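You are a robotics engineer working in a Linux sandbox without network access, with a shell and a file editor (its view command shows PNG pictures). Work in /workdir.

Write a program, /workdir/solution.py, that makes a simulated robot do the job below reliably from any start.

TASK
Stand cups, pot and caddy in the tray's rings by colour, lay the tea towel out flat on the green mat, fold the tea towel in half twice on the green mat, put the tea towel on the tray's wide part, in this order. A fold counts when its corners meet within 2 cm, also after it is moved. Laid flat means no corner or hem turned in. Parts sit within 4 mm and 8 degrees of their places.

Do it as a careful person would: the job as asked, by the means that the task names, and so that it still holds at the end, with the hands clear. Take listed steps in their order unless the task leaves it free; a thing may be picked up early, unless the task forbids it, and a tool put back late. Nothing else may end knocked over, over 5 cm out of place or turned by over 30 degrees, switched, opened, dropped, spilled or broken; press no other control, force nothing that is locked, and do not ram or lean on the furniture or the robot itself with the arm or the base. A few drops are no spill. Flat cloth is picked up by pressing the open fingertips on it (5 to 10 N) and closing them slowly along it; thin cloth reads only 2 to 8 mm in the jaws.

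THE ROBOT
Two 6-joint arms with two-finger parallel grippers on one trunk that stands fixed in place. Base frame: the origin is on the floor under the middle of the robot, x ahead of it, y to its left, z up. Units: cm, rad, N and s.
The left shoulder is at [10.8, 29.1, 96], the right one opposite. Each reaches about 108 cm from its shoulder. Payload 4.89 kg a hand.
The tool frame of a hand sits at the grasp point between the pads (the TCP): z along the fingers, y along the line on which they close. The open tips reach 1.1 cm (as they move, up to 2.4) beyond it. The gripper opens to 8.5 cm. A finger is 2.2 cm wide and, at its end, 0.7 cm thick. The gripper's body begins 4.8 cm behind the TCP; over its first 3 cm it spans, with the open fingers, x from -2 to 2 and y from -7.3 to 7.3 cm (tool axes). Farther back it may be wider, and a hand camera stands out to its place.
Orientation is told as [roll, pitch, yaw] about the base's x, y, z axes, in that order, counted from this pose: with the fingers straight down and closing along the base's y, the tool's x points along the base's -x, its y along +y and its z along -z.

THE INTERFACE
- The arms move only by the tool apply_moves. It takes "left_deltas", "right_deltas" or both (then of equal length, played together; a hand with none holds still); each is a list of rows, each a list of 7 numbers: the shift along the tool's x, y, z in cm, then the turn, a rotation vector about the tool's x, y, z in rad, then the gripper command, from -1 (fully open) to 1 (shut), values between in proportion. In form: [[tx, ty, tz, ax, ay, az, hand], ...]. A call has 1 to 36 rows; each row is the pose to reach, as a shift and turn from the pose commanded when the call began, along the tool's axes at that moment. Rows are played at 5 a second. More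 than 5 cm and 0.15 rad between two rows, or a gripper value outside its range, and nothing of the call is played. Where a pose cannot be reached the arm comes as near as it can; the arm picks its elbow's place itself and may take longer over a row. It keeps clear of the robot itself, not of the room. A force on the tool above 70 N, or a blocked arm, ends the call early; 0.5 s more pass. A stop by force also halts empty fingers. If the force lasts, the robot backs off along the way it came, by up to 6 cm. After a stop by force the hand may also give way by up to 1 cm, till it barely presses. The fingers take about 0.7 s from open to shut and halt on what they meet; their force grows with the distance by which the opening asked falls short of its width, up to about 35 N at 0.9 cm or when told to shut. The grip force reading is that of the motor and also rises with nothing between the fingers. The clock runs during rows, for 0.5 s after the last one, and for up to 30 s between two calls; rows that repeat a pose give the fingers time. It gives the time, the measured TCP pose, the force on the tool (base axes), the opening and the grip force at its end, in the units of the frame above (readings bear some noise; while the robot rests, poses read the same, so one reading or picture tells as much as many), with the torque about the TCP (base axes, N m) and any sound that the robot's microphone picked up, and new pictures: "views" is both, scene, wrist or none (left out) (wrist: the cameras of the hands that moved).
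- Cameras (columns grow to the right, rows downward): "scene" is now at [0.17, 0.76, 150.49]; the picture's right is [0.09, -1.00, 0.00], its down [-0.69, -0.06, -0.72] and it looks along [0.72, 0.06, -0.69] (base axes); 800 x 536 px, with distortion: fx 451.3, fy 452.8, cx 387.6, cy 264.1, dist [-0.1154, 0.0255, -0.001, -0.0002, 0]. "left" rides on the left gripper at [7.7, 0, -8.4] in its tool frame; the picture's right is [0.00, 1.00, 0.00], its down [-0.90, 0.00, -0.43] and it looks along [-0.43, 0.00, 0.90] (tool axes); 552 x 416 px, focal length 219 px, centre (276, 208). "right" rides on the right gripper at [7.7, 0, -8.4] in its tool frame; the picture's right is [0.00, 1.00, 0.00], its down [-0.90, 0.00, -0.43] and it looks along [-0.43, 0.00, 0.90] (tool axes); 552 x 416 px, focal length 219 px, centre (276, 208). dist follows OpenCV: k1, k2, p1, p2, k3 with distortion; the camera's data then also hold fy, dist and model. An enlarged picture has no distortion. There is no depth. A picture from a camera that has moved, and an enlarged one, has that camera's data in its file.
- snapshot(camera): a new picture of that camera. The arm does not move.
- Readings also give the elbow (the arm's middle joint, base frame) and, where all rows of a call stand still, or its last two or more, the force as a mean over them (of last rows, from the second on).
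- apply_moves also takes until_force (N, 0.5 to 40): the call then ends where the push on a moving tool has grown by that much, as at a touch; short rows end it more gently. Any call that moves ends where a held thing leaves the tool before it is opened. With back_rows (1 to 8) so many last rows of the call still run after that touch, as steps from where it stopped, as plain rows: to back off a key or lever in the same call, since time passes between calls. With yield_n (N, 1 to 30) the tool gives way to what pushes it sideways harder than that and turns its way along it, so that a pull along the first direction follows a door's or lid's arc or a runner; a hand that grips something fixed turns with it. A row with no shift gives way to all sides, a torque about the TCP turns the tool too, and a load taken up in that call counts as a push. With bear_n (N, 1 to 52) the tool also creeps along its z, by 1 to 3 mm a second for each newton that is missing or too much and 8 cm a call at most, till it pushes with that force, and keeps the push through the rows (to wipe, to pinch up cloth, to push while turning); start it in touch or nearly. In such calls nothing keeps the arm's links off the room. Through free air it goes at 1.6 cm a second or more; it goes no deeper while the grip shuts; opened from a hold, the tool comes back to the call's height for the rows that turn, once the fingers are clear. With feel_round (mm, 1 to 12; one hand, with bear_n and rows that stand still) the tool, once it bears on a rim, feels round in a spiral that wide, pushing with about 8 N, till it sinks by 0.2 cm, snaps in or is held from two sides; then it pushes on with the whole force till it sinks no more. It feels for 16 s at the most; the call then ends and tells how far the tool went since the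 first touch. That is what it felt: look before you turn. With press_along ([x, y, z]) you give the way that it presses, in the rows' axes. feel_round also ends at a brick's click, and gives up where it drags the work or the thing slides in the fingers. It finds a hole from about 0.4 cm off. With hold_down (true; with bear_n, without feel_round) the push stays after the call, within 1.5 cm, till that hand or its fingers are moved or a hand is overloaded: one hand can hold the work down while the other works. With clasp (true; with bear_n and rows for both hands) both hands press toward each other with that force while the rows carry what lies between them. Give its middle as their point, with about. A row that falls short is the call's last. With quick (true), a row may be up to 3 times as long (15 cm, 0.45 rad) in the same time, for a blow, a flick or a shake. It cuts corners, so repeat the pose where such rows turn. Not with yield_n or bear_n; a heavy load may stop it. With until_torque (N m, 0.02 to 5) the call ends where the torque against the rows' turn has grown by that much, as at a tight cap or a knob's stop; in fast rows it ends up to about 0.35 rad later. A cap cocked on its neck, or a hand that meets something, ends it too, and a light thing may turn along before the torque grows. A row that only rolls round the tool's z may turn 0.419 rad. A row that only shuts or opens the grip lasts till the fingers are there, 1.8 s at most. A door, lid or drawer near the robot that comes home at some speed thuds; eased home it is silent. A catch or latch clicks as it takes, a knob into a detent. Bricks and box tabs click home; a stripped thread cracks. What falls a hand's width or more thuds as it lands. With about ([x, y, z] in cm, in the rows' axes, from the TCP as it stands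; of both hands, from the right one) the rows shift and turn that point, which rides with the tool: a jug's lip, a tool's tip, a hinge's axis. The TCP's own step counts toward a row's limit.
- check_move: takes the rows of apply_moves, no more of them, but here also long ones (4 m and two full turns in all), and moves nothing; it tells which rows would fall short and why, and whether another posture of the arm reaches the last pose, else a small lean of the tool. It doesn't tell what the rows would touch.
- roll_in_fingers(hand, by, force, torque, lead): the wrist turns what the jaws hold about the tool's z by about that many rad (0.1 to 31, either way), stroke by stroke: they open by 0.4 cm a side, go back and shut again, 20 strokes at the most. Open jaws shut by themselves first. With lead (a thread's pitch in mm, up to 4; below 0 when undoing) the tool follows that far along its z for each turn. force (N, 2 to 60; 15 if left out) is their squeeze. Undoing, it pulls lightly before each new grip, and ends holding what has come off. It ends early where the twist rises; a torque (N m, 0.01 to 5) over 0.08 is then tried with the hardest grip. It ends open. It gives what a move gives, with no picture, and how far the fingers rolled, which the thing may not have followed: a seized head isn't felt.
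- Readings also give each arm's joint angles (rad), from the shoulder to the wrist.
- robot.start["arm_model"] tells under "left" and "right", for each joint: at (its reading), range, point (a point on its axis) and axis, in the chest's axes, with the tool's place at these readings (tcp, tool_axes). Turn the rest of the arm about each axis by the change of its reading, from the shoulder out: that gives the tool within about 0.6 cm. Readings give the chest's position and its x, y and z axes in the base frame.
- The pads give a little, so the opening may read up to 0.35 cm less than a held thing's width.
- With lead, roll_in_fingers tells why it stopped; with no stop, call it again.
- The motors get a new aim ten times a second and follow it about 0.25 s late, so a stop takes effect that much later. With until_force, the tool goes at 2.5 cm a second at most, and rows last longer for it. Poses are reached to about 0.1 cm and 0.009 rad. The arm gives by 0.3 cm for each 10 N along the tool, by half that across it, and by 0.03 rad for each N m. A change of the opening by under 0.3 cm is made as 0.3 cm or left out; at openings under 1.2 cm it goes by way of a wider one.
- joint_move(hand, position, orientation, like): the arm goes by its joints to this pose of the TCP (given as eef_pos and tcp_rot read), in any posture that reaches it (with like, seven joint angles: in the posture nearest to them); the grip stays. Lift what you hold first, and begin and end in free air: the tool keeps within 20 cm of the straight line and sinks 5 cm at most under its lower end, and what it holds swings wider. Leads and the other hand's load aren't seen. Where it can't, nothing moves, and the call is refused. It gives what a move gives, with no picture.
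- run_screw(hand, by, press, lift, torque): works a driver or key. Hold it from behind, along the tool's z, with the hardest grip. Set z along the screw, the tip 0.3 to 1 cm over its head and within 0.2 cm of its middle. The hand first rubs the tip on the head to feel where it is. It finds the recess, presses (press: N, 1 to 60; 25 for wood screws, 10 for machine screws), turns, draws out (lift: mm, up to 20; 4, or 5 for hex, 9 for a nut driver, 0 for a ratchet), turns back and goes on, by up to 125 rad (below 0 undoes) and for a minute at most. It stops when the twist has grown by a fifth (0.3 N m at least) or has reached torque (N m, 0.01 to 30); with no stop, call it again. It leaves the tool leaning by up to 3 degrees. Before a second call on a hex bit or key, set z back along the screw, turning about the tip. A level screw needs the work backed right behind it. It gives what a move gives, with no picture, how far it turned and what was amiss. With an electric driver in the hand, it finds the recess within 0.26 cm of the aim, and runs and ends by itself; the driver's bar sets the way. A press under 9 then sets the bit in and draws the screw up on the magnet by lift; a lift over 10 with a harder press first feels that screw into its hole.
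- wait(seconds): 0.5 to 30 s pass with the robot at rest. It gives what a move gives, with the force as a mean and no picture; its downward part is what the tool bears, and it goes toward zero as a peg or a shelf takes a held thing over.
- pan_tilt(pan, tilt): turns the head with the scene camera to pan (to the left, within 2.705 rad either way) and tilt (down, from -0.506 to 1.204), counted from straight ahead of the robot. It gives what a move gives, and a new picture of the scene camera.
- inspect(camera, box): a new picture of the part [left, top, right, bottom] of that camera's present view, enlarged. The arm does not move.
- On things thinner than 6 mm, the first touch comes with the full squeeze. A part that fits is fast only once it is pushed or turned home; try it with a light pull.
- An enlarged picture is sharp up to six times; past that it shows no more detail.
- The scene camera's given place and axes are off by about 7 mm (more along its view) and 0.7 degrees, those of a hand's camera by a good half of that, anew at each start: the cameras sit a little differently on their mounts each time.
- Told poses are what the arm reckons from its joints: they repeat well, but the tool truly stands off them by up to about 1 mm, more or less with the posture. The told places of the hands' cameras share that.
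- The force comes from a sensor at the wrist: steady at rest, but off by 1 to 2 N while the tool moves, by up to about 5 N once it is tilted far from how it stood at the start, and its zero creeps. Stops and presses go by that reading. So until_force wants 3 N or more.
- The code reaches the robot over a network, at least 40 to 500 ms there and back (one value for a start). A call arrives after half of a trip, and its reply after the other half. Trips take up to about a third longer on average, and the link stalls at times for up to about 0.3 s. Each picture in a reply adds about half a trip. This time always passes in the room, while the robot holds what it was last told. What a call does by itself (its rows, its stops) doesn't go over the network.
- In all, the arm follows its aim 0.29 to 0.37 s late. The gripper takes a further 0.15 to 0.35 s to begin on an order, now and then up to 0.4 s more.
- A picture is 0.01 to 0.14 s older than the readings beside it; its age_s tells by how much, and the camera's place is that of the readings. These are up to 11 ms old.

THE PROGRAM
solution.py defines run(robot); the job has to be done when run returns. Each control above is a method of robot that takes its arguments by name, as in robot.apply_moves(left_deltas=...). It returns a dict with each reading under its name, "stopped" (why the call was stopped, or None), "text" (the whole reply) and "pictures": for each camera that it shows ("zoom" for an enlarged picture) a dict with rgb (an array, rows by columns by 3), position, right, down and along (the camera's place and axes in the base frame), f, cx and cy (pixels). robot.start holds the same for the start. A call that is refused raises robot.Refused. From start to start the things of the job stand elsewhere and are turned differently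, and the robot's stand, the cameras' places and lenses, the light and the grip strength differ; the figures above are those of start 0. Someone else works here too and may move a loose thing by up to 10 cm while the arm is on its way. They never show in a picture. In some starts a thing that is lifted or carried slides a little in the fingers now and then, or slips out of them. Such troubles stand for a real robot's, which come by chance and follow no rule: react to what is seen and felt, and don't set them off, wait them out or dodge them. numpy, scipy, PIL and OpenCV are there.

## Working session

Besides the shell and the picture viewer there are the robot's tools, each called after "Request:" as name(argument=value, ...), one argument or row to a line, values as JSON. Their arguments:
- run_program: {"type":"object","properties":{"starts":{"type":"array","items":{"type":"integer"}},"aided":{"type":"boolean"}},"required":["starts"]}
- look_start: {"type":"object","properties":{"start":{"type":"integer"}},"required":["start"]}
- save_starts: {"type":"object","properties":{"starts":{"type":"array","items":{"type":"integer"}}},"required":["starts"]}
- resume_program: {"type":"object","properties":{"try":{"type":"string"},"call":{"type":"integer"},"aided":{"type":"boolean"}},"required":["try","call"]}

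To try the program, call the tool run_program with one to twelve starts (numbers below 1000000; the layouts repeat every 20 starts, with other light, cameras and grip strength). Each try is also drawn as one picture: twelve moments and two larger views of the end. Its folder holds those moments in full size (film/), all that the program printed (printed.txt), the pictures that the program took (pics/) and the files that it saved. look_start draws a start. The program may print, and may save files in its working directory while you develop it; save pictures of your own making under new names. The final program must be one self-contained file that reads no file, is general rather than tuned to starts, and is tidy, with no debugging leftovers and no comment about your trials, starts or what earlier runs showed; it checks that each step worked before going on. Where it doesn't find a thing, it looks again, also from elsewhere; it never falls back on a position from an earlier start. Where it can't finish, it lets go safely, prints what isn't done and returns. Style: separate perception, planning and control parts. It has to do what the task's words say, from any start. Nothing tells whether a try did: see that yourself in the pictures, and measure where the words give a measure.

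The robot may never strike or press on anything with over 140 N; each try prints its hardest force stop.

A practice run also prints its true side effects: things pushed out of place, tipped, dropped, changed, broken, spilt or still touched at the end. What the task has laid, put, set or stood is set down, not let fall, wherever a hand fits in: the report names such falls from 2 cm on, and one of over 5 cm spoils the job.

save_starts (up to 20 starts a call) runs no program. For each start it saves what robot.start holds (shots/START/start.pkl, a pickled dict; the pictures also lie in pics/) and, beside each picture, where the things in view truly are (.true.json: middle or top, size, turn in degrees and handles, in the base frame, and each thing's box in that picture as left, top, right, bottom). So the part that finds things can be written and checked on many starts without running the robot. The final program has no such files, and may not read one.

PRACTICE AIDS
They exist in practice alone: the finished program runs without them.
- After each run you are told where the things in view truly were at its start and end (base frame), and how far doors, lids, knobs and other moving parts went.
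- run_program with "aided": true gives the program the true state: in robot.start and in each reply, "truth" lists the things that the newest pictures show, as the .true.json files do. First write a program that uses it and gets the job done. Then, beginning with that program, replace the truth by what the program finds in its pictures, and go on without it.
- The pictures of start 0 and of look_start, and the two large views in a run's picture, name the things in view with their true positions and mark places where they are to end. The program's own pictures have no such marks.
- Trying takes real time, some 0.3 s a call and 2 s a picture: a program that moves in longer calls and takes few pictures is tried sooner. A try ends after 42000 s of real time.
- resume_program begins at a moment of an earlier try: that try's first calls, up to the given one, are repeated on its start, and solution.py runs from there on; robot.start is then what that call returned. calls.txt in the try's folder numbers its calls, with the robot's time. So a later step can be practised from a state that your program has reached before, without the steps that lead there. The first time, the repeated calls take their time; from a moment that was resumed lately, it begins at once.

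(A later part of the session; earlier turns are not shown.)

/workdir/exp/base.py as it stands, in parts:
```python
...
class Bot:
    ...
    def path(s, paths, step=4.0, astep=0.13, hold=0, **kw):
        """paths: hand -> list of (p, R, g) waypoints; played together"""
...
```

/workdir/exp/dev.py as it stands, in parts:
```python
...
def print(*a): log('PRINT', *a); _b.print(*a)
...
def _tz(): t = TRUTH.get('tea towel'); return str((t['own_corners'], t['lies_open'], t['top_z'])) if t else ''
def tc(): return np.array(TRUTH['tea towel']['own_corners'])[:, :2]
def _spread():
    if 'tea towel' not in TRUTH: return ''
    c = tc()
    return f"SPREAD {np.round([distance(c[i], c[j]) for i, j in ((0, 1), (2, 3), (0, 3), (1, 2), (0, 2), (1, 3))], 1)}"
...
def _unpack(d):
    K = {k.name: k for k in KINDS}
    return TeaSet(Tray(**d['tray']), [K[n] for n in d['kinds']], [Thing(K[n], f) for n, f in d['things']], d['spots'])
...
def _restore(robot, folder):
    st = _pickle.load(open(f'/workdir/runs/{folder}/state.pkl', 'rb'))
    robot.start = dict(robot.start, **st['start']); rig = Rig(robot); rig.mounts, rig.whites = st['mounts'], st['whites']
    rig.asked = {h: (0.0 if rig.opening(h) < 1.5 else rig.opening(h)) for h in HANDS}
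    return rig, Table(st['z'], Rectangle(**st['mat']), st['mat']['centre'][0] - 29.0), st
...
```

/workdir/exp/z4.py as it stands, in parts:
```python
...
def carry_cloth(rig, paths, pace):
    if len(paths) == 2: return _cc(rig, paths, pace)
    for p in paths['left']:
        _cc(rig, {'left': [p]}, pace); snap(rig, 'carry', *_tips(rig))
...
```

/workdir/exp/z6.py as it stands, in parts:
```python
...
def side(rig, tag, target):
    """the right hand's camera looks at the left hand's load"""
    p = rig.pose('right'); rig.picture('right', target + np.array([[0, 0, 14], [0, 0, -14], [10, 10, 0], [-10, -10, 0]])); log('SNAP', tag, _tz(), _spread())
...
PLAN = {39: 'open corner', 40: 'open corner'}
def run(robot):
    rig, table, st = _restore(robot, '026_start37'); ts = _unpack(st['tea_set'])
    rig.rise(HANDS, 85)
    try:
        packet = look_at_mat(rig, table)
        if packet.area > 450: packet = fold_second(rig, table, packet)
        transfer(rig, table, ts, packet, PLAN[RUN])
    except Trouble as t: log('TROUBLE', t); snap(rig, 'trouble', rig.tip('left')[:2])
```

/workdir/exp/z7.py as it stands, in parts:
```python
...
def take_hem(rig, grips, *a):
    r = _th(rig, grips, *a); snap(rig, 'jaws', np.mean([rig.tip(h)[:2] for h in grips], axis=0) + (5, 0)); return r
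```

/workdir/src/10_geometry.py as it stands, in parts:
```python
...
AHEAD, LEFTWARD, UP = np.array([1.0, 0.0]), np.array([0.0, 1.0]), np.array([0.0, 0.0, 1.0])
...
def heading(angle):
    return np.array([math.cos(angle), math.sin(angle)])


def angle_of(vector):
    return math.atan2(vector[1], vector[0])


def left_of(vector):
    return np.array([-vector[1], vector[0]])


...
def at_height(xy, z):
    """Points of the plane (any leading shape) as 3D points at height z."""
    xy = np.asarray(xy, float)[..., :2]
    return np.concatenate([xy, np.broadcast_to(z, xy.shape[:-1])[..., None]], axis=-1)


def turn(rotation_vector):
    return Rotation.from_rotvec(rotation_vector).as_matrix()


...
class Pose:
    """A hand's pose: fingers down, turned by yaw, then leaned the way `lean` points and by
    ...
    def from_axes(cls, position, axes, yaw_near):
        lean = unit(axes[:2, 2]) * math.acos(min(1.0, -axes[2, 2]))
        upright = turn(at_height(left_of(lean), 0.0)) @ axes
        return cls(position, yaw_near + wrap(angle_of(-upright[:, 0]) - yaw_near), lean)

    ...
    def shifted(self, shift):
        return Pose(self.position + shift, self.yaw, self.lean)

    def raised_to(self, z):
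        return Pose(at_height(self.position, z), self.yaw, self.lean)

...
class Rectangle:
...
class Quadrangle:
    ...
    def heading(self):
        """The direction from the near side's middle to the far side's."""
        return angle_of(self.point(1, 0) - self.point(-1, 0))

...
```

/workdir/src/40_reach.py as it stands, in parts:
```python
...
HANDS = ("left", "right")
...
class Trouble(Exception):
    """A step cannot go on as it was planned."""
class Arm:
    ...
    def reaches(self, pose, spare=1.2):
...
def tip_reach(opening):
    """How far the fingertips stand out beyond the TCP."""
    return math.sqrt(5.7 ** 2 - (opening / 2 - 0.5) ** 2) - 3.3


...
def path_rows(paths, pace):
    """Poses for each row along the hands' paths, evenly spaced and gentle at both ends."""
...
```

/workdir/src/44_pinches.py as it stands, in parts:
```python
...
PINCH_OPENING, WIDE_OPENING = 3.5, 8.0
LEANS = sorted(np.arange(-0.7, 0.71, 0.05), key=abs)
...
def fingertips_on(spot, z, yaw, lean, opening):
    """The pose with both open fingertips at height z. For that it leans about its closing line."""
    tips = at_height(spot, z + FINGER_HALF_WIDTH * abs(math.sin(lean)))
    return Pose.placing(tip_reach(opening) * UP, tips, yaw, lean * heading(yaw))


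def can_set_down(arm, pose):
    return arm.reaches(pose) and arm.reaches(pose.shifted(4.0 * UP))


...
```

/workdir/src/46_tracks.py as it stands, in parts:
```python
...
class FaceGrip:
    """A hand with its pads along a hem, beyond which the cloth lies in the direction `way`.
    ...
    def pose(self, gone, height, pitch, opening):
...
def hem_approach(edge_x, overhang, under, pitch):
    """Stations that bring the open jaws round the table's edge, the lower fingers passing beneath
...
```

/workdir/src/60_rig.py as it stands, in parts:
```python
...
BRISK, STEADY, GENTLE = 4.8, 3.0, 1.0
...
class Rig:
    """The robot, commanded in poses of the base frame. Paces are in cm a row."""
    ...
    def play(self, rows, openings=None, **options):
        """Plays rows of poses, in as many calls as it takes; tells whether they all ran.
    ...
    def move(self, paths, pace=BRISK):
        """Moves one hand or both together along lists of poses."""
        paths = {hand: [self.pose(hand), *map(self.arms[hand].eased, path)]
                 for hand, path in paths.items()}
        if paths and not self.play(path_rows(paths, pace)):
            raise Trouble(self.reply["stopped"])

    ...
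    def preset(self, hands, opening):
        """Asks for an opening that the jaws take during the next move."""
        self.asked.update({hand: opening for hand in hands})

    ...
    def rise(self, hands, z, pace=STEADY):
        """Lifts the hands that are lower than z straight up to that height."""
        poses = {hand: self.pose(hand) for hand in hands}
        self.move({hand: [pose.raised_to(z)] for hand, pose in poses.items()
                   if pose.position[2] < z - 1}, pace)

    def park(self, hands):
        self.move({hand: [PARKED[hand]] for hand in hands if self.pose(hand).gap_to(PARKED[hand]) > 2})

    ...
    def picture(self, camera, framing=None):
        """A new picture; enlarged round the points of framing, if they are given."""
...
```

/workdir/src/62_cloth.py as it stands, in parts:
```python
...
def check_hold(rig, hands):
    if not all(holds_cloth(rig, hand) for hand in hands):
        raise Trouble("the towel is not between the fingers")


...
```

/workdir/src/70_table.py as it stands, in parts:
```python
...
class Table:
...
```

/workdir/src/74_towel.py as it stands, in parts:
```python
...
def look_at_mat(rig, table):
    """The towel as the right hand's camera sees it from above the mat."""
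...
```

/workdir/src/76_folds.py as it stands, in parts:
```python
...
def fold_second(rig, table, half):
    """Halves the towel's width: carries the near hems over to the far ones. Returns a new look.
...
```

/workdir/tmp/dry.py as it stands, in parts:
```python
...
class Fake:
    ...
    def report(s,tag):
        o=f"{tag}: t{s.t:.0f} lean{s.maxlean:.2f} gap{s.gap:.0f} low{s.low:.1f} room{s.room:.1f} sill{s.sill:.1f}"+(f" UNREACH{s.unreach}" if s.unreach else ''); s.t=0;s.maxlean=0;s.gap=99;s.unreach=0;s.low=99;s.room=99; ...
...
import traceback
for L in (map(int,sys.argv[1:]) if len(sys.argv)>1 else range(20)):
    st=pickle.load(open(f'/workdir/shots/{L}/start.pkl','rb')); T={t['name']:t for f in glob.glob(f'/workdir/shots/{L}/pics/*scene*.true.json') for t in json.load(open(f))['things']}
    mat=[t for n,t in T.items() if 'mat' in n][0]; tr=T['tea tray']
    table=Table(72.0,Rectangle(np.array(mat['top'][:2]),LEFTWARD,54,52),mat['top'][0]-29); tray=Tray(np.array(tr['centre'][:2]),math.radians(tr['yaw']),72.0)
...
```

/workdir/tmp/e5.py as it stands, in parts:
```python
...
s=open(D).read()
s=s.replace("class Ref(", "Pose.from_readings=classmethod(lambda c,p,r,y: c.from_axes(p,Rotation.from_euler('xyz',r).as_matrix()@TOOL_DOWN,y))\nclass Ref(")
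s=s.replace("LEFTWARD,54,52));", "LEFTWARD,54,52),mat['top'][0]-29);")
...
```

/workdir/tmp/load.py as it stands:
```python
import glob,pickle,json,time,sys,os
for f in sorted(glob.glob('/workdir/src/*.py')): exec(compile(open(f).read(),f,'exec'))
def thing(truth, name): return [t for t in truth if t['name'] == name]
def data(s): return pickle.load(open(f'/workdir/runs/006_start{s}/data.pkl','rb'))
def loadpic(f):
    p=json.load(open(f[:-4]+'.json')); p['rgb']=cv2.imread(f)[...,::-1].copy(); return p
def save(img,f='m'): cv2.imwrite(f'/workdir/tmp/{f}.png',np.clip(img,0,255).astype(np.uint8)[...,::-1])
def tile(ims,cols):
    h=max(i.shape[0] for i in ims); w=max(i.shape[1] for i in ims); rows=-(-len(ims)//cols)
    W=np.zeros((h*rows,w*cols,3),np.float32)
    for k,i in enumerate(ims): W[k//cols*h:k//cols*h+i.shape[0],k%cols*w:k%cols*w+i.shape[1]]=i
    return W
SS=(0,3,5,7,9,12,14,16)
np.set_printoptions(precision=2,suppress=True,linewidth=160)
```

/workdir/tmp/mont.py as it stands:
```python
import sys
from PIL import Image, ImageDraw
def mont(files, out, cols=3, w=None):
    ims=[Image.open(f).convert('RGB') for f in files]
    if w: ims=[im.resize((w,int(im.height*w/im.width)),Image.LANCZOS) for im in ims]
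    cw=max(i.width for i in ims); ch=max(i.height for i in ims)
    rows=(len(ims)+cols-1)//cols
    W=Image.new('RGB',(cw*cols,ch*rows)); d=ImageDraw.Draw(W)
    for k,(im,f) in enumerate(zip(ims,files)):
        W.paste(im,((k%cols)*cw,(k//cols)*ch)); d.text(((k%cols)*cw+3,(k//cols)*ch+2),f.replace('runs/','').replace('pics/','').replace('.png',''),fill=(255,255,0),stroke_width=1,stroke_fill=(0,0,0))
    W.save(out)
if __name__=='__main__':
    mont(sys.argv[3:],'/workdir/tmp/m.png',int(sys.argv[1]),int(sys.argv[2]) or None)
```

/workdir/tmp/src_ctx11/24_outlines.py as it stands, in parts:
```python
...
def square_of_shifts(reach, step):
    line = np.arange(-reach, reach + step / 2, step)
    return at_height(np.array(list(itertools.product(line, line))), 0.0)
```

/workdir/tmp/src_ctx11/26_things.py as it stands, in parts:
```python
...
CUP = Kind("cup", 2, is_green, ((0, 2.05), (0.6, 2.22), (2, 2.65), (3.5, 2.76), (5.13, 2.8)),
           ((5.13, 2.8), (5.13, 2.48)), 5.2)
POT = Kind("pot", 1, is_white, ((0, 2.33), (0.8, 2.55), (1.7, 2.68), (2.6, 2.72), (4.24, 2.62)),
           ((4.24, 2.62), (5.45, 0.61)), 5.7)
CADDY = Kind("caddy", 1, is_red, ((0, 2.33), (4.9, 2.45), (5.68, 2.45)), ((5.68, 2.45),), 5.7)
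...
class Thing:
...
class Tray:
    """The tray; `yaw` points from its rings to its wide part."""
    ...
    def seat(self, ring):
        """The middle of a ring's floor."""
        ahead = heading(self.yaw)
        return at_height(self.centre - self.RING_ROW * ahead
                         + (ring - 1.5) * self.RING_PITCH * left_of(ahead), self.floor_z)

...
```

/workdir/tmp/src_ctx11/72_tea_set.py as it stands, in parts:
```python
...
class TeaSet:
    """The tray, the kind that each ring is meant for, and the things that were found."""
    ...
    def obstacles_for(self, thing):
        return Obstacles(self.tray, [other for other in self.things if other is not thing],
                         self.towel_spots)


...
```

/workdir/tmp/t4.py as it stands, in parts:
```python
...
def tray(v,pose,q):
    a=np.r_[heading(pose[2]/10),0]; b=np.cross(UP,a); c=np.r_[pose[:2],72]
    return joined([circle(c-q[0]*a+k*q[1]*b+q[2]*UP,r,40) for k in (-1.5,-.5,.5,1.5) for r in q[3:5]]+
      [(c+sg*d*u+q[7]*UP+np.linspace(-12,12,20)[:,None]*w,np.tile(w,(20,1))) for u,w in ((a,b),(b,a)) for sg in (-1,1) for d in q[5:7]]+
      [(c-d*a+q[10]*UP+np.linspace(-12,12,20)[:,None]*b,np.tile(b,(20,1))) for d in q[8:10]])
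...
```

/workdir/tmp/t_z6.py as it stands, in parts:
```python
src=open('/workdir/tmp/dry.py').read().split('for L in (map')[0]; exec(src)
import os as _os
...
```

View /workdir/tmp/m.png

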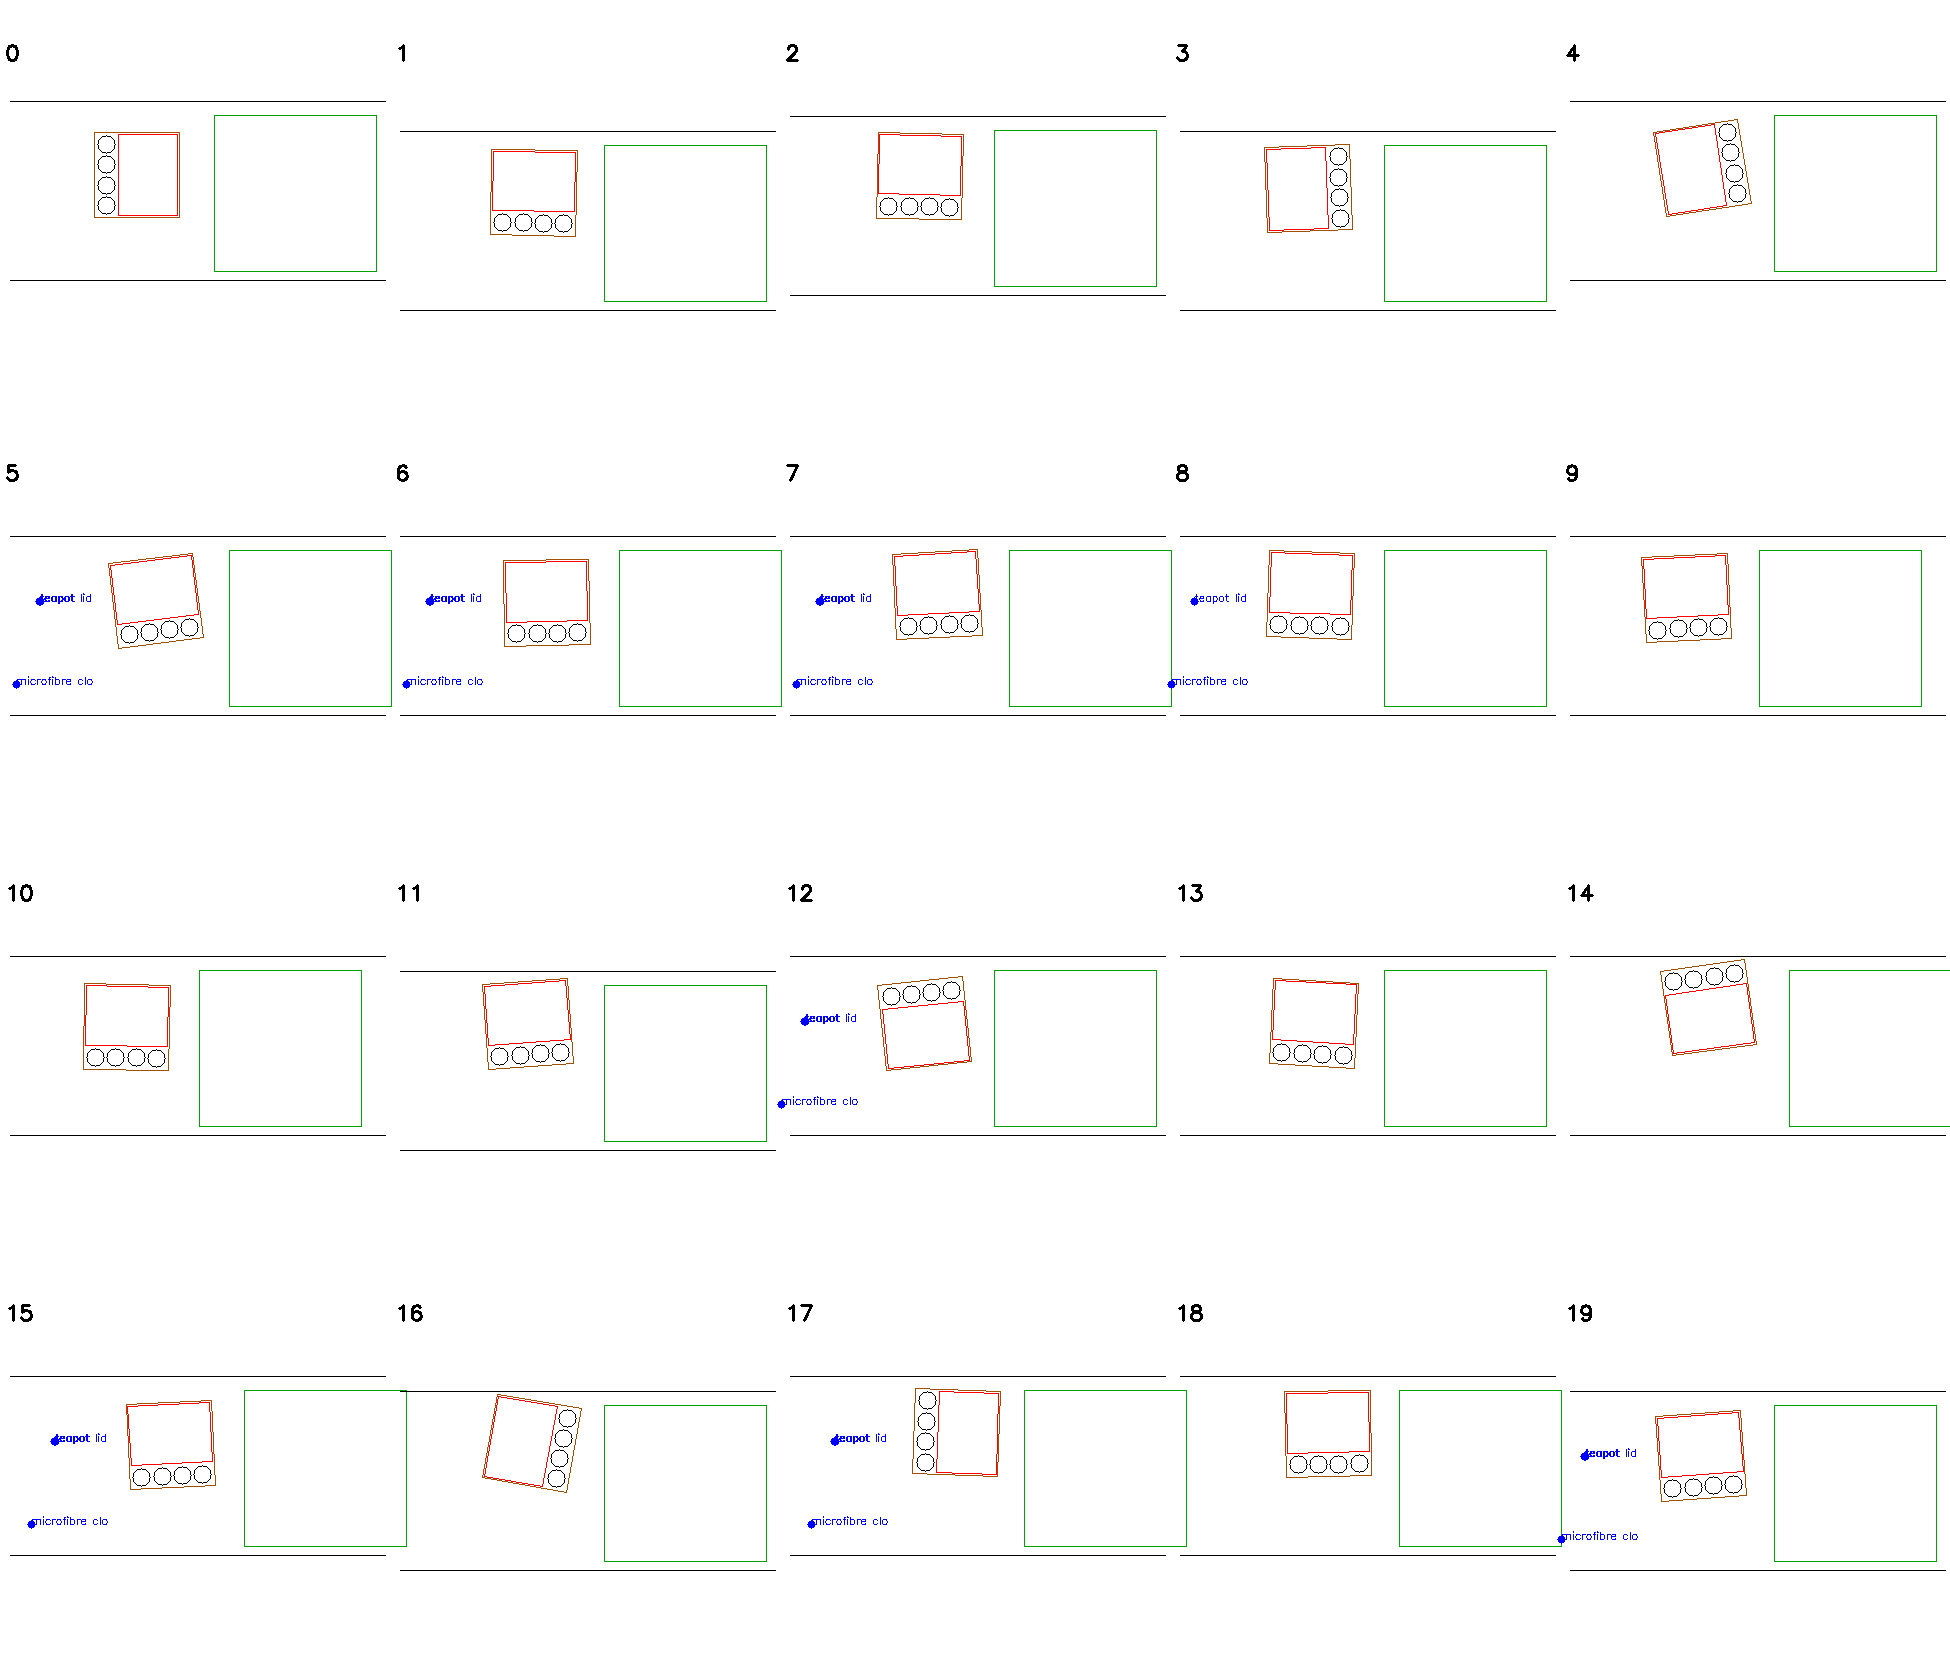

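```bash
cd /workdir; ls runs | grep -E "^03[0-5]"; grep -E "SNAP|STAGE|TROUBLE" runs/032_start37/log.txt | cut -c1-200 | tail -20; ls runs/032_start37/pics/*zoom.png | sort -V | tail -6; python3 tmp/mont.py 3 640 $(ls runs/032_start37/pics/*zoom.png | sort -V | tail -6)
```

```text
030_start37
031_start37
032_start37
033_start37
034_start37
035_start37
STAGE fold_second after call 2
STAGE hang_over_edge after call 2
SNAP jaws ([[49.4, -21.1, 74.5], [78.1, -22.3, 72.3], [78.7, -22.2, 72.3], [49.6, -20.9, 74.3]], 0.49, 74.5)
SNAP jaws ([[74.0, -22.2, 72.6], [72.8, -22.9, 72.2], [73.4, -22.8, 72.2], [73.8, -21.8, 72.8]], 0.26, 74.1)
SNAP packet ([[74.0, -22.2, 72.6], [72.9, -22.9, 72.2], [73.5, -22.8, 72.2], [73.8, -21.9, 72.8]], 0.26, 74.1)
STAGE put_on_tray after call 33
STAGE line_up after call 35
STAGE tow_into_tray after call 42
SNAP swept 0.0 ([[58.4, 14.0, 72.6], [57.7, 15.2, 72.2], [57.7, 14.6, 72.2], [58.7, 14.3, 72.8]], 0.2, 75.9)
SNAP towed ([[93.5, 12.4, 73.3], [91.3, 13.4, 72.9], [91.0, 12.9, 72.7], [93.7, 12.7, 73.4]], 0.2, 77.8)
SNAP swept 8.0 ([[89.4, 11.1, 73.8], [86.9, 11.5, 72.9], [86.8, 11.1, 72.7], [89.4, 11.3, 73.9]], 0.25, 75.4)
SNAP end ([[89.3, 11.1, 73.9], [86.9, 11.5, 72.9], [86.7, 11.1, 72.7], [89.3, 11.3, 73.9]], 0.25, 75.3)
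runs/032_start37/pics/211_zoom.png
runs/032_start37/pics/224_zoom.png
runs/032_start37/pics/227_zoom.png
runs/032_start37/pics/229_zoom.png
runs/032_start37/pics/234_zoom.png
runs/032_start37/pics/235_zoom.png
```

View /workdir/tmp/m.png

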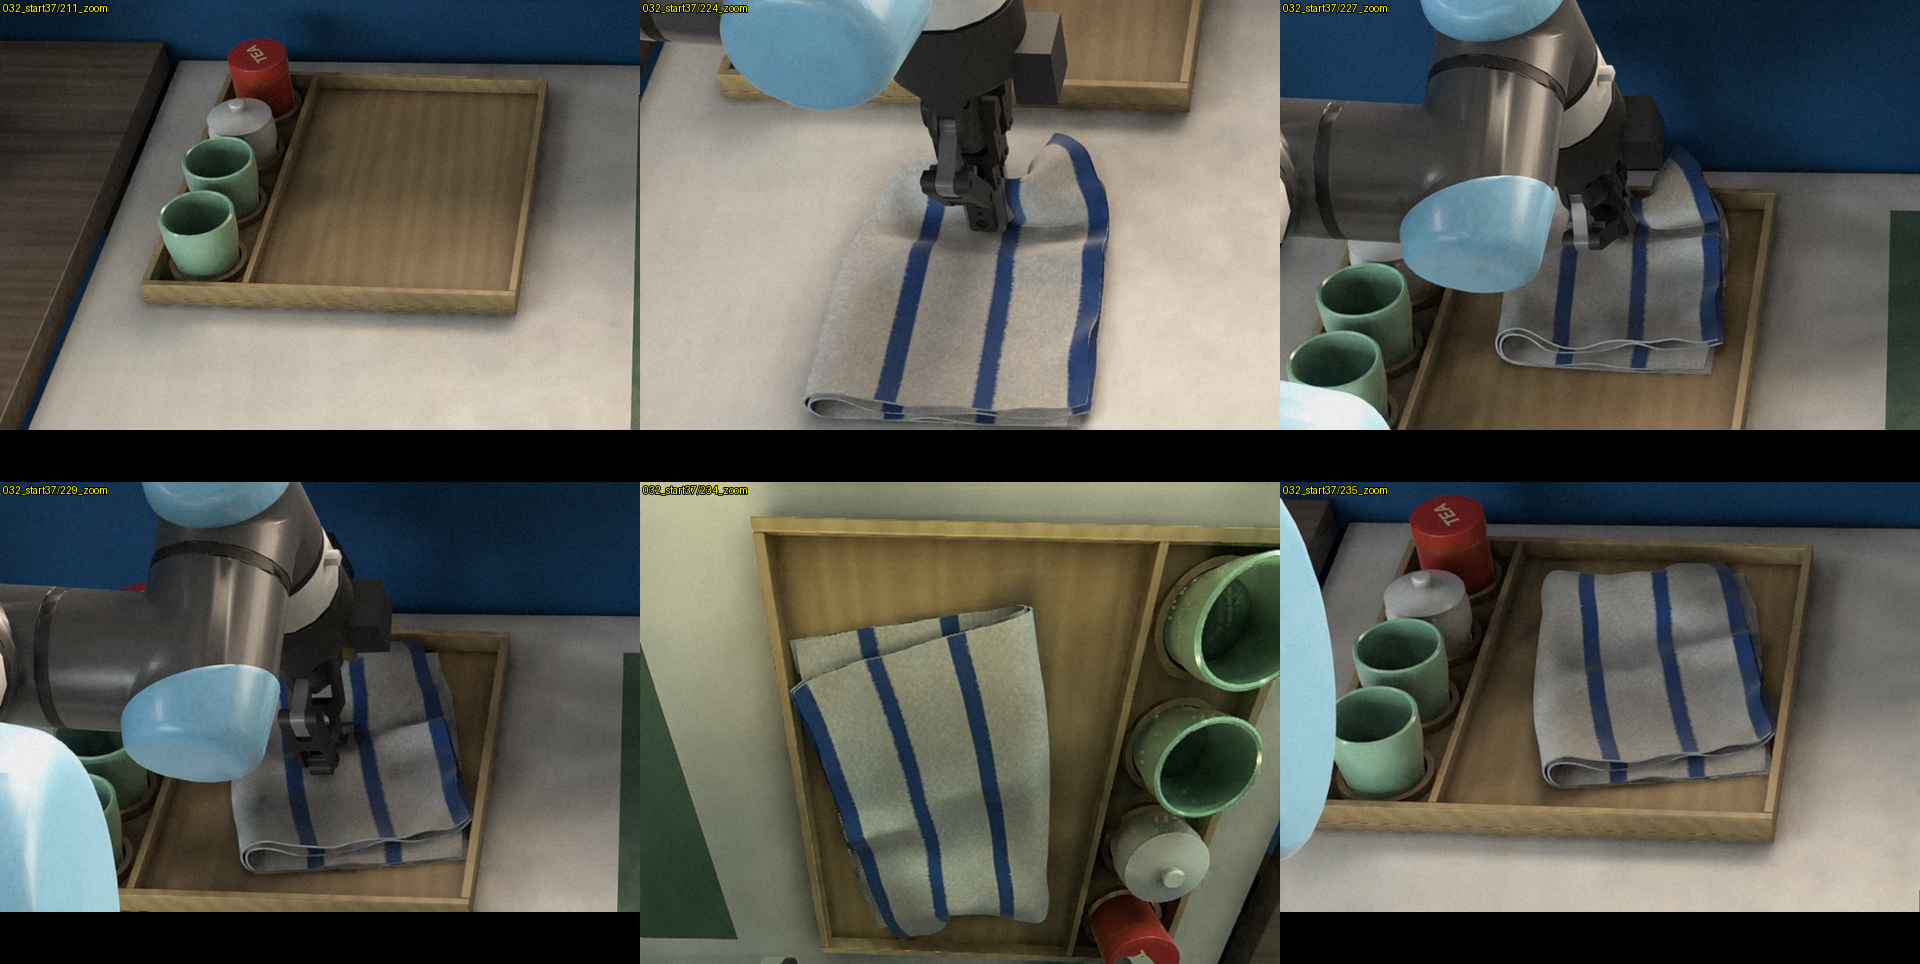

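```bash
cd /workdir
sed -n 1,75p src/44_pinches.py; grep -n -A12 "STAGE grip_closed_end" runs/038_start66/log.txt | cut -c1-200; cat src/42_grasps.py | sed -n 1,60p
```

```text
# ======================================================================================
# Planning: where to pinch the towel
# ======================================================================================

SIDE = {"left": 1, "right": -1}
TRAIL = {hand: unit([0.35, side]) for hand, side in SIDE.items()}  # from a hand to the tail it lays
PINCH_OPENING, WIDE_OPENING = 3.5, 8.0
LEANS = sorted(np.arange(-0.7, 0.71, 0.05), key=abs)


@dataclass
class Pinch:
    """Open fingertips set down at a spot; the ridge that they raise has the hand's yaw."""
    arm: Arm
    spot: np.ndarray
    ridge: np.ndarray
    opening: float
    pose: Pose

    def at(self, xy, z, turned=0.0, lean=(0.0, 0.0)):
        """The pose that has the shut fingertips at another place."""
        return self.arm.placing(SHUT_TIP, at_height(xy, z), self.pose.yaw + turned, np.array(lean))


def fingertips_on(spot, z, yaw, lean, opening):
    """The pose with both open fingertips at height z. For that it leans about its closing line."""
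    tips = at_height(spot, z + FINGER_HALF_WIDTH * abs(math.sin(lean)))
    return Pose.placing(tip_reach(opening) * UP, tips, yaw, lean * heading(yaw))


def can_set_down(arm, pose):
    return arm.reaches(pose) and arm.reaches(pose.shifted(4.0 * UP))


def plan_pinch(arm, spot, ridge, z, opening, later_ridge=None):
    """The handiest way to set both fingertips down astride a ridge, or None; and its cost.

    With a later ridge, the hand may face either way, and has room to be turned to that.
    """
    half_turns = (0,) if later_ridge is None else (0, -1, 1, -2, 2)
    turned = 0.0 if later_ridge is None else turn_between(ridge, later_ridge)
    best = (None, math.inf)
    for half_turn, lean in itertools.product(half_turns, LEANS):
        yaw = angle_of(ridge) + half_turn * math.pi
        cost = 2 * lean ** 2 + 0.3 * (half_turn % 2) + 0.03 * abs(yaw)
        if cost < best[1] and abs(yaw + turned) < arm.roll_limit - 0.7:
            pose = fingertips_on(spot, z, yaw, lean, opening)
            if can_set_down(arm, pose):
                best = (Pinch(arm, spot, ridge, opening, pose), cost)
    return best


def spot_near(towel, tip, ridge, opening, spare):
    """The place next to a tip at which both fingertips come down well within the cloth."""
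    spots = tip.place + square_of_shifts(7.0, 0.2)[:, :2]
    spots = np.vstack([spots[towel.top.lookup(towel.depth, spots) > 0], tip.place])
    pads = np.array([a * FINGER_HALF_WIDTH * ridge + b * opening / 2 * left_of(ridge)
                     for a in (-1, 1) for b in (-1, 1)])
    depths = towel.top.lookup(towel.depth, spots[:, None] + pads).min(axis=1)
    return spots[np.argmin(np.linalg.norm(spots - tip.place, axis=1)
                           + 4.0 * spare * np.maximum(spare - depths, 0))]


class Misses:
    """Where the towel was tried in vain; there the next pinch goes further in, and wider."""

    def __init__(self):
        self.places = []

    def count(self, place):
        return sum(distance(place, other) < 6.0 for other in self.places)


379:STAGE grip_closed_end after call 269
380-270 real 1691 t 667.7 n20 l [66.54, -5.73, 76.78] [ 0.01 -0.    0.03] F[0.8, -0.3, 0.7] w8.03 g0.1 
381-271 real 1694 t 669.5 n5 l [66.65, -5.78, 73.91] [-0.    0.    0.03] F[0.2, -0.4, 0.7] w8.03 g0.1 
382-272 real 1728 t 675.5 n26 l [60.65, -5.84, 73.57] [-0.01 -0.    1.56] F[2.5, 0.5, 5.7] w8.13 g1.8 
383-273 real 1735 t 677.4 n6 l [60.52, -5.78, 84.8] [-0.   -0.    1.57] F[0.7, -0.1, -0.2] w8.03 g0.0 
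384-274 real 1738 t 681.8 n18 l [63.04, 29.04, 95.96] [-0.01 -0.   -0.6 ] F[-0.4, -0.6, 0.1] w8.03 g0.2 r [73.42, -20.02, 114.08] [ 0. -0.  0.] F[0.1, 0.1, -0.1] w4.56 g0.1 
385-275 pic right towel [[71.3, 1.1, 72.1], [71.6, 0.7, 72.6], [71.9, 1.0, 72.4], [71.6, 1.1, 72.3]] 0.24 73.5
386-   > look_at_mat top23 area 196 SPREAD [0.5 0.3 0.3 0.4 0.6 0.4]
387-276 real 1740 t 684.9 n11 r [49.95, -49.96, 104.02] [ 0. -0.  0.] F[0.3, 0.1, 0.3] w4.56 g0.1 
388-277 real 1743 t 689.2 n18 l [51.56, -3.91, 87.45] [-0.25 -0.13  1.48] F[0.2, 1.1, -0.1] w8.51 g0.1 
389-278 real 1744 t 690.4 n2 l [50.83, -5.97, 87.16] [-0.27 -0.09  1.6 ] F[0.7, 0.3, -0.5] w8.51 g0.1 
390-279 real 1746 t 693.8 n13 l [54.18, -5.89, 70.31] [-1.2  -0.04  1.67] F[-0.3, 3.0, -0.2] w8.51 g0.1 
391-280 real 1757 t 697.9 n17 l [53.99, -5.97, 74.82] [-1.19 -0.04  1.66] F[-0.8, 3.0, -0.3] w8.51 g0.1 


# ======================================================================================
# Planning: how to hold a round thing on its way to a ring
# ======================================================================================

PAD_POINT = np.array([0.0, 0.0, 0.9])
CARRY_HEIGHT = 7.2
PICK_GAP, RELEASE_GAP, SQUEEZE = 1.6, 0.6, 0.7


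@dataclass
class Grasp:
    """Jaws round an upright thing, leaned about their closing line so that it stays upright."""
    yaw: float
    lean: float
    lift: float = 0.0

    @property
    def foot_in_hand(self):
        """Where the thing's foot is meant to be, in tool axes."""
        sine, cosine = math.sin(self.lean), math.cos(self.lean)
        height = 1.95 + self.lift + cosine + FINGER_HALF_WIDTH * abs(sine)
        return PAD_POINT + height * np.array([sine, 0.0, cosine])

    def holding(self, tool_point, place):
        return Pose.placing(tool_point, place, self.yaw, self.lean * heading(self.yaw))

    def pose(self, foot):
        return self.holding(self.foot_in_hand, foot)


class Obstacles:
    """What stands on the table: the tray, upright things and the heaped towel."""

    def __init__(self, tray, things, towel_spots):
        self.tray = tray
        self.posts = np.array([[*thing.foot[:2], thing.kind.radius, thing.foot[2] + thing.kind.height]
                               for thing in things]).reshape(-1, 4)
        self.soft_posts = np.array([[*spot, 1.5, tray.table_z + 5.0]
                                    for spot in towel_spots]).reshape(-1, 4)

    @staticmethod
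    def room(aside, above):
        return np.hypot(np.maximum(aside, 0), np.maximum(above, 0)) + np.minimum(
            np.maximum(aside, above), 0)

    def room_to_posts(self, posts, centres, radii):
        aside = np.linalg.norm(centres[:, None, :2] - posts[:, :2], axis=2) - posts[:, 2]
        room = self.room(aside, centres[:, 2:] - posts[:, 3]) - radii[:, None]
        return room.min(initial=math.inf)

    def leave_room_for(self, pinch):
        """Whether a hand that pinches cloth is clear of the things and of the tray's walls."""
        centres, radii = hand_shape(pinch.opening)
        room = max(-self.tray.footprint.margin(pinch.spot), self.tray.wide_part.margin(pinch.spot))
        return (room > pinch.opening / 2 + 1.3
                and self.room_to_posts(self.posts, pinch.pose.place_of(centres), radii) > 0.5)

    def crowding(self, pose, shape):
```

```bash
cd /workdir; cat > exp/z8.py <<'E'
RUN = int(_os.path.basename(_os.getcwd()).split('_')[0]) if 'start' in _os.getcwd() else 0
def snap(rig, tag, c=None, r=14, z=74.0, cam='scene'):
    c = tc().mean(axis=0) if c is None else c
    rig.picture(cam, at_height(c + square_of_shifts(r, 2 * r)[:, :2], z)); log('SNAP', tag, _tz(), _spread())
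TO_MIDDLE = 7.4
def end_pose(z, middle, angle, height, pitch, opening=0.0):
    level = Pose(np.zeros(3), angle + math.pi / 2, math.pi / 2 * heading(angle))
    axes = turn(at_height(pitch * left_of(heading(angle)), 0.0)) @ level.axes
    tip = at_height(middle - TO_MIDDLE * heading(angle), z + height)
    return Pose.from_axes(tip - axes @ (0.0, opening / 2, tip_reach(opening)), axes, level.yaw)
def least_pitch(arm, z, middle, angle, height, least):
    for pitch in np.arange(least, 2.4, 0.04):
        if arm.reaches(end_pose(z, middle, angle, height, pitch)): return pitch
    raise Trouble('out of reach')
def plan_tow(arms, table, tray, y0, p0=0.8):
    place = tray.wide_part; way = place.along * np.sign(place.along @ (AHEAD + LEFTWARD)); angle = angle_of(way) - math.pi
    lengthwise = way[0] > 0.7
    start = place.centre - (27.0 if lengthwise else 36.0) * way
    pivot = np.array([table.edge_x + 16.0, min(y0, table.left_y - 13.0)])
    st = [(table.edge_x - 1.4 + TO_MIDDLE, y0, 0.0), *np.linspace((*pivot, 0.0), (*pivot, angle), 9)]
    if lengthwise: st += [(start[0] - 1.0, table.left_y - 8.0, angle), (start[0] - 1.0, start[1] - 6.0, angle)]
    st.append((*start, angle))
    st = np.array(st)
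    left = [end_pose(table.z, s[:2], s[2], 1.5, least_pitch(arms['left'], table.z, s[:2], s[2], 1.5, p0)) for s in st]
    leans = [l for l in sorted(LEANS, key=lambda l: abs(l + (0.45 if lengthwise else 0)))]
    for lean in leans:
        right = [fingertips_on(s[:2] + 4.0 * heading(s[2]), table.z + 0.3, s[2] + math.pi / 2, lean * min(1, abs(s[2]) / 1.5 if lengthwise else 1), WIDE_OPENING) for s in st]
        if all(can_set_down(arms['right'], p) for p in right): break
    else: raise Trouble('right out of reach')
    def at(back, height, opening=0.0, pitch=None):
        m = place.centre - back * way
        return m, angle, height, pitch or least_pitch(arms['left'], table.z, m, angle, height, p0), opening
    first = (place.centre - start) @ way
    towing = [at(first - 1.0, 3.0), at(min(26.0, first - 2.5), 5.5), at(19.0, 5.5), at(14.0, 2.6), at(4.0, 2.1), at(-0.3, 1.9)]
    p = least_pitch(arms['left'], table.z, place.centre + 4.0 * way, angle, 2.0, p0)
    going = [*(at(-0.3, 1.9, o, towing[-1][3]) for o in (1.3, 1.3, 1.3, 1.8, 2.4, 2.4)), *(at(-0.3 - 3.6 * k, 1.9, 2.4, towing[-1][3] + k * (p - towing[-1][3])) for k in np.linspace(0, 1, 9)[1:])]
    log('TOW lean', round(lean, 2), 'pitches', np.round([t[3] for t in towing], 2), round(p, 2))
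    return dict(left=left, right=right), towing, going
def press_slide_with(rig, table, paths, pace=1.2, force=8.0):
    rig.preset(['right'], WIDE_OPENING)
    first = paths['right'][0]
    rig.move({'right': [first.raised_to(table.clear_z + 3), first.shifted(3.5 * UP)]})
    rig.move({'right': [first.shifted(0.4 * UP)], 'left': paths['left'][:1]}, GENTLE)
    rig.play({'right': [rig.pose('right')] * 5}, bear_n=force)
    rows = path_rows(paths, pace)
    for i in range(0, len(rows['left']), 24):
        lack = force - rig.reply['right_ft_force'][2]
        above = ((rig.pose('right').position - rows['right'][max(i - 1, 0)].position)[2] - np.clip(lack / 40, -0.2, 0.2)) * UP
        if not rig.play({'left': rows['left'][i:i + 24], 'right': [p.shifted(above) for p in rows['right'][i:i + 24]]}): raise Trouble(rig.reply['stopped'])
        if i % 48 == 0: snap(rig, 'rigid', rig.tip('right')[:2])
    rig.rise(['right'], table.clear_z + 3); rig.park(['right'])
def transfer(rig, table, ts, packet):
    rig.park(HANDS); tray = ts.tray
    grip = grip_closed_end(rig, table, packet, 0.0); snap(rig, 'jaws', rig.tip('left')[:2] + (7, 0))
    paths, towing, going = plan_tow(rig.arms, table, tray, grip.lane)
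    press_slide_with(rig, table, paths); check_hold(rig, ['left']); snap(rig, 'lined up', towing[0][0])
    for part in (towing[:3], towing[3:4], towing[4:]):
        carry_cloth(rig, {'left': [end_pose(table.z, *s) for s in part]}, 1.2); snap(rig, 'tow', part[-1][0])
    rig.preset(['left'], going[-1][-1]); rig.play({'left': [end_pose(table.z, *s) for s in going]}, [s[-1] for s in going])
    rig.rise(['left'], table.clear_z)
    look_at_wide_part(rig, tray)
def run(robot):
    rig, table, st = _restore(robot, '026_start37'); ts = _unpack(st['tea_set'])
    rig.rise(HANDS, 85)
    try:
        packet = look_at_mat(rig, table)
        if packet.area > 450: packet = fold_second(rig, table, packet)
        transfer(rig, table, ts, packet)
    except Trouble as t: log('TROUBLE', t); snap(rig, 'trouble', rig.tip('left')[:2])
E
cat > tmp/t_z8.py <<'E'
src=open('/workdir/tmp/dry.py').read().split('for L in (map')[0]; exec(src)
import os as _os
log=lambda *a: print(*a,end=' | '); _tz=_spread=lambda:''
exec(open('/workdir/exp/z8.py').read().split('def run(')[0])
snap=side=lambda *a,**k:None
look_at_wide_part=lambda *a:0
for L in (map(int,sys.argv[1:]) if len(sys.argv)>1 else range(20)):
    st=pickle.load(open(f'/workdir/shots/{L}/start.pkl','rb')); T={t['name']:t for f in glob.glob(f'/workdir/shots/{L}/pics/*scene*.true.json') for t in json.load(open(f))['things']}
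    mat=[t for n,t in T.items() if 'mat' in n][0]; tr=T['tea tray']
    table=Table(72.0,Rectangle(np.array(mat['top'][:2]),LEFTWARD,54,52),mat['top'][0]-29); tray=Tray(np.array(tr['centre'][:2]),math.radians(tr['yaw']),72.0)
    ts=TeaSet(tray,[CUP,CUP,POT,CADDY],[],np.zeros((0,2))); ts.things=[Thing(k,tray.seat(i)) for i,k in enumerate(ts.kinds)]
    OB=ts.obstacles_for(None); y0=min(table.left_y-12.8,0)
    def grip_closed_end(rig,table,packet,sw):
        g=FaceGrip(72.0,AHEAD,y0,0.0,-1); take_hem(rig,{'left':g},hem_approach(table.edge_x,5.1,1.9,.33),85); f.report(''); return g
    f=Fake(st); rig=Rig(f); f.r['right_ft_force']=[0,0,8]; print(L,end=' ')
    try: transfer(rig,table,ts,None); print(f.report(''))
    except Exception as e: print(repr(e),[x.name for x in traceback.extract_tb(e.__traceback__)])
E
python3 tmp/t_z8.py
```

```text
0 TOW lean -0.45 pitches [0.84 0.92 1.12 1.28 1.64 1.8 ] 1.96 | : t51 lean0.91 gap3 low0.6 room2.0 sill8.2
1 TOW lean 0.15 pitches [0.8 0.8 0.8 0.8 0.8 0.8] 0.8 | : t44 lean0.91 gap6 low0.7 room2.4 sill4.7
2 Trouble('out of reach') ['<module>', 'transfer', 'plan_tow', 'least_pitch']
3 TOW lean -0.45 pitches [0.8  0.8  0.92 1.12 1.48 1.6 ] 1.76 | : t52 lean0.91 gap6 low0.6 room-0.1 sill0.5
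4 TOW lean -0.45 pitches [0.92 0.96 1.16 1.32 1.72 1.88] 2.04 | : t52 lean0.91 gap4 low0.5 room1.8 sill7.1
5 Trouble('out of reach') ['<module>', 'transfer', 'plan_tow', 'least_pitch']
6 Trouble('out of reach') ['<module>', 'transfer', 'plan_tow', 'least_pitch']
7 Trouble('out of reach') ['<module>', 'transfer', 'plan_tow', 'least_pitch']
8 Trouble('out of reach') ['<module>', 'transfer', 'plan_tow', 'least_pitch']
9 Trouble('out of reach') ['<module>', 'transfer', 'plan_tow', 'least_pitch']
10 TOW lean 0.35 pitches [0.8  0.8  0.8  0.8  0.92 1.08] 1.2 | : t44 lean0.91 gap6 low0.7 room2.6 sill7.9
11 Trouble('out of reach') ['<module>', 'transfer', 'plan_tow', 'least_pitch']
12 TOW lean 0.15 pitches [0.8 0.8 0.8 0.8 0.8 0.8] 0.8 | : t43 lean0.91 gap6 low0.7 room8.4 sill13.3
13 TOW lean 0.2 pitches [0.8  0.8  0.8  0.8  1.08 1.24] 1.36 | : t43 lean0.91 gap6 low0.7 room2.6 sill6.3
14 TOW lean 0.4 pitches [0.8 0.8 0.8 0.8 0.8 0.8] 0.8 | : t45 lean0.91 gap6 low0.7 room8.4 sill7.7
15 Trouble('out of reach') ['<module>', 'transfer', 'plan_tow', 'least_pitch']
16 TOW lean -0.7 pitches [0.8  0.8  1.04 1.2  1.56 1.72] 1.88 | : t56 lean0.91 gap6 low0.6 room-1.5 sill-0.5
17 TOW lean -0.45 pitches [0.96 1.04 1.24 1.4  1.76 1.92] 2.12 | : t51 lean0.91 gap3 low0.3 room2.9 sill4.3
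18 Trouble('out of reach') ['<module>', 'transfer', 'plan_tow', 'least_pitch']
19 TOW lean 0.25 pitches [0.8 0.8 0.8 0.8 0.8 0.8] 0.8 | : t45 lean0.91 gap6 low0.7 room2.4 sill5.5
```

```bash
cd /workdir; python3 - <<'E'
p='exp/z8.py'; s=open(p).read()
s=s.replace("""    level = Pose(np.zeros(3), angle + math.pi / 2, math.pi / 2 * heading(angle))""","""    level = Pose(np.zeros(3), angle + SWING[0] + math.pi / 2, math.pi / 2 * heading(angle + SWING[0]))""")
s=s.replace("TO_MIDDLE = 7.4","TO_MIDDLE = 7.4; SWING = [0.0]")
s=s.replace("""    start = place.centre - (27.0""","""    p0 = 1.2 if lengthwise else p0
    SWING[0] = 0.0 if lengthwise else next(SWING[0] for SWING[0] in np.arange(0, 0.7, 0.05) if all(arms['left'].reaches(end_pose(table.z, place.centre + g * way, angle, 2.0, p0)) for g in (4.0, -36.0)))
    start = place.centre - (27.0""")
s=s.replace("log('TOW lean',","log('TOW swing', SWING[0], 'lean',")
s=s.replace("""    grip = grip_closed_end(rig, table, packet, 0.0);""","""    plan_tow(rig.arms, table, tray, table.left_y - 13.0)
    grip = grip_closed_end(rig, table, packet, SWING[0]);""")
open(p,'w').write(s)
E
sed -i 's/FaceGrip(72.0,AHEAD,y0,0.0,-1)/FaceGrip(72.0,AHEAD,y0,sw,-1)/' tmp/t_z8.py; python3 tmp/t_z8.py | sed 's/^\([0-9]*\) TOW[^|]*|/\1/'
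```

```text
0 TOW swing 0.0 lean -0.45 pitches [1.2  1.2  1.2  1.28 1.64 1.8 ] 1.96 | : t50 lean0.87 gap3 low0.6 room3.9 sill8.2
1 TOW swing 0.0 lean 0.15 pitches [0.8 0.8 0.8 0.8 0.8 0.8] 0.8 | : t44 lean0.91 gap6 low0.7 room2.4 sill4.7
2 TOW swing 0.2 lean 0.4 pitches [0.8 0.8 0.8 0.8 0.8 0.8] 0.8 | : t45 lean0.92 gap6 low0.7 room0.0 sill9.5
3 TOW swing 0.0 lean -0.45 pitches [1.2  1.2  1.2  1.2  1.48 1.6 ] 1.76 | : t51 lean0.87 gap5 low0.6 room3.1 sill0.5
4 TOW swing 0.0 lean -0.45 pitches [1.2  1.2  1.2  1.32 1.72 1.88] 2.04 | : t49 lean0.87 gap4 low0.5 room4.6 sill7.1
5 TOW swing 0.2 lean 0.5 pitches [0.8 0.8 0.8 0.8 0.8 0.8] 0.8 | : t45 lean0.92 gap6 low0.7 room0.0 sill8.0
6 TOW swing 0.1 lean 0.25 pitches [0.8 0.8 0.8 0.8 0.8 0.8] 0.8 | : t44 lean0.91 gap6 low0.7 room1.2 sill9.1
7 TOW swing 0.25 lean 0.45 pitches [0.8 0.8 0.8 0.8 0.8 0.8] 0.8 | : t45 lean0.93 gap6 low0.7 room-0.6 sill8.8
8 TOW swing 0.25 lean 0.4 pitches [0.8 0.8 0.8 0.8 0.8 0.8] 0.8 | : t45 lean0.93 gap6 low0.7 room-0.6 sill10.2
9 TOW swing 0.15000000000000002 lean 0.7 pitches [0.8 0.8 0.8 0.8 0.8 0.8] 0.8 | : t46 lean0.91 gap6 low0.7 room0.6 sill8.5
10 TOW swing 0.15000000000000002 lean 0.35 pitches [0.8 0.8 0.8 0.8 0.8 0.8] 0.8 | : t44 lean0.91 gap6 low0.7 room0.6 sill11.9
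11 TOW swing 0.05 lean 0.45 pitches [0.8 0.8 0.8 0.8 0.8 0.8] 0.8 | : t46 lean0.91 gap6 low0.7 room1.8 sill2.7
12 TOW swing 0.0 lean 0.15 pitches [0.8 0.8 0.8 0.8 0.8 0.8] 0.8 | : t43 lean0.91 gap6 low0.7 room8.4 sill13.3
13 TOW swing 0.15000000000000002 lean 0.2 pitches [0.8 0.8 0.8 0.8 0.8 0.8] 0.8 | : t44 lean0.91 gap6 low0.7 room0.6 sill10.2
14 TOW swing 0.0 lean 0.4 pitches [0.8 0.8 0.8 0.8 0.8 0.8] 0.8 | : t45 lean0.91 gap6 low0.7 room8.4 sill7.7
15 TOW swing 0.15000000000000002 lean 0.2 pitches [0.8 0.8 0.8 0.8 0.8 0.8] 0.8 | : t44 lean0.91 gap6 low0.7 room0.6 sill9.9
16 TOW swing 0.0 lean -0.7 pitches [1.2  1.2  1.2  1.2  1.56 1.72] 1.88 | : t54 lean0.87 gap5 low0.6 room0.2 sill-0.5
17 TOW swing 0.0 lean -0.45 pitches [1.2  1.2  1.24 1.4  1.76 1.92] 2.12 | : t49 lean0.87 gap3 low0.3 room2.9 sill4.3
18 TOW swing 0.25 lean 0.4 pitches [0.8 0.8 0.8 0.8 0.8 0.8] 0.8 | : t45 lean0.93 gap6 low0.7 room-0.6 sill9.4
19 TOW swing 0.0 lean 0.25 pitches [0.8 0.8 0.8 0.8 0.8 0.8] 0.8 | : t45 lean0.91 gap6 low0.7 room2.4 sill5.5
```

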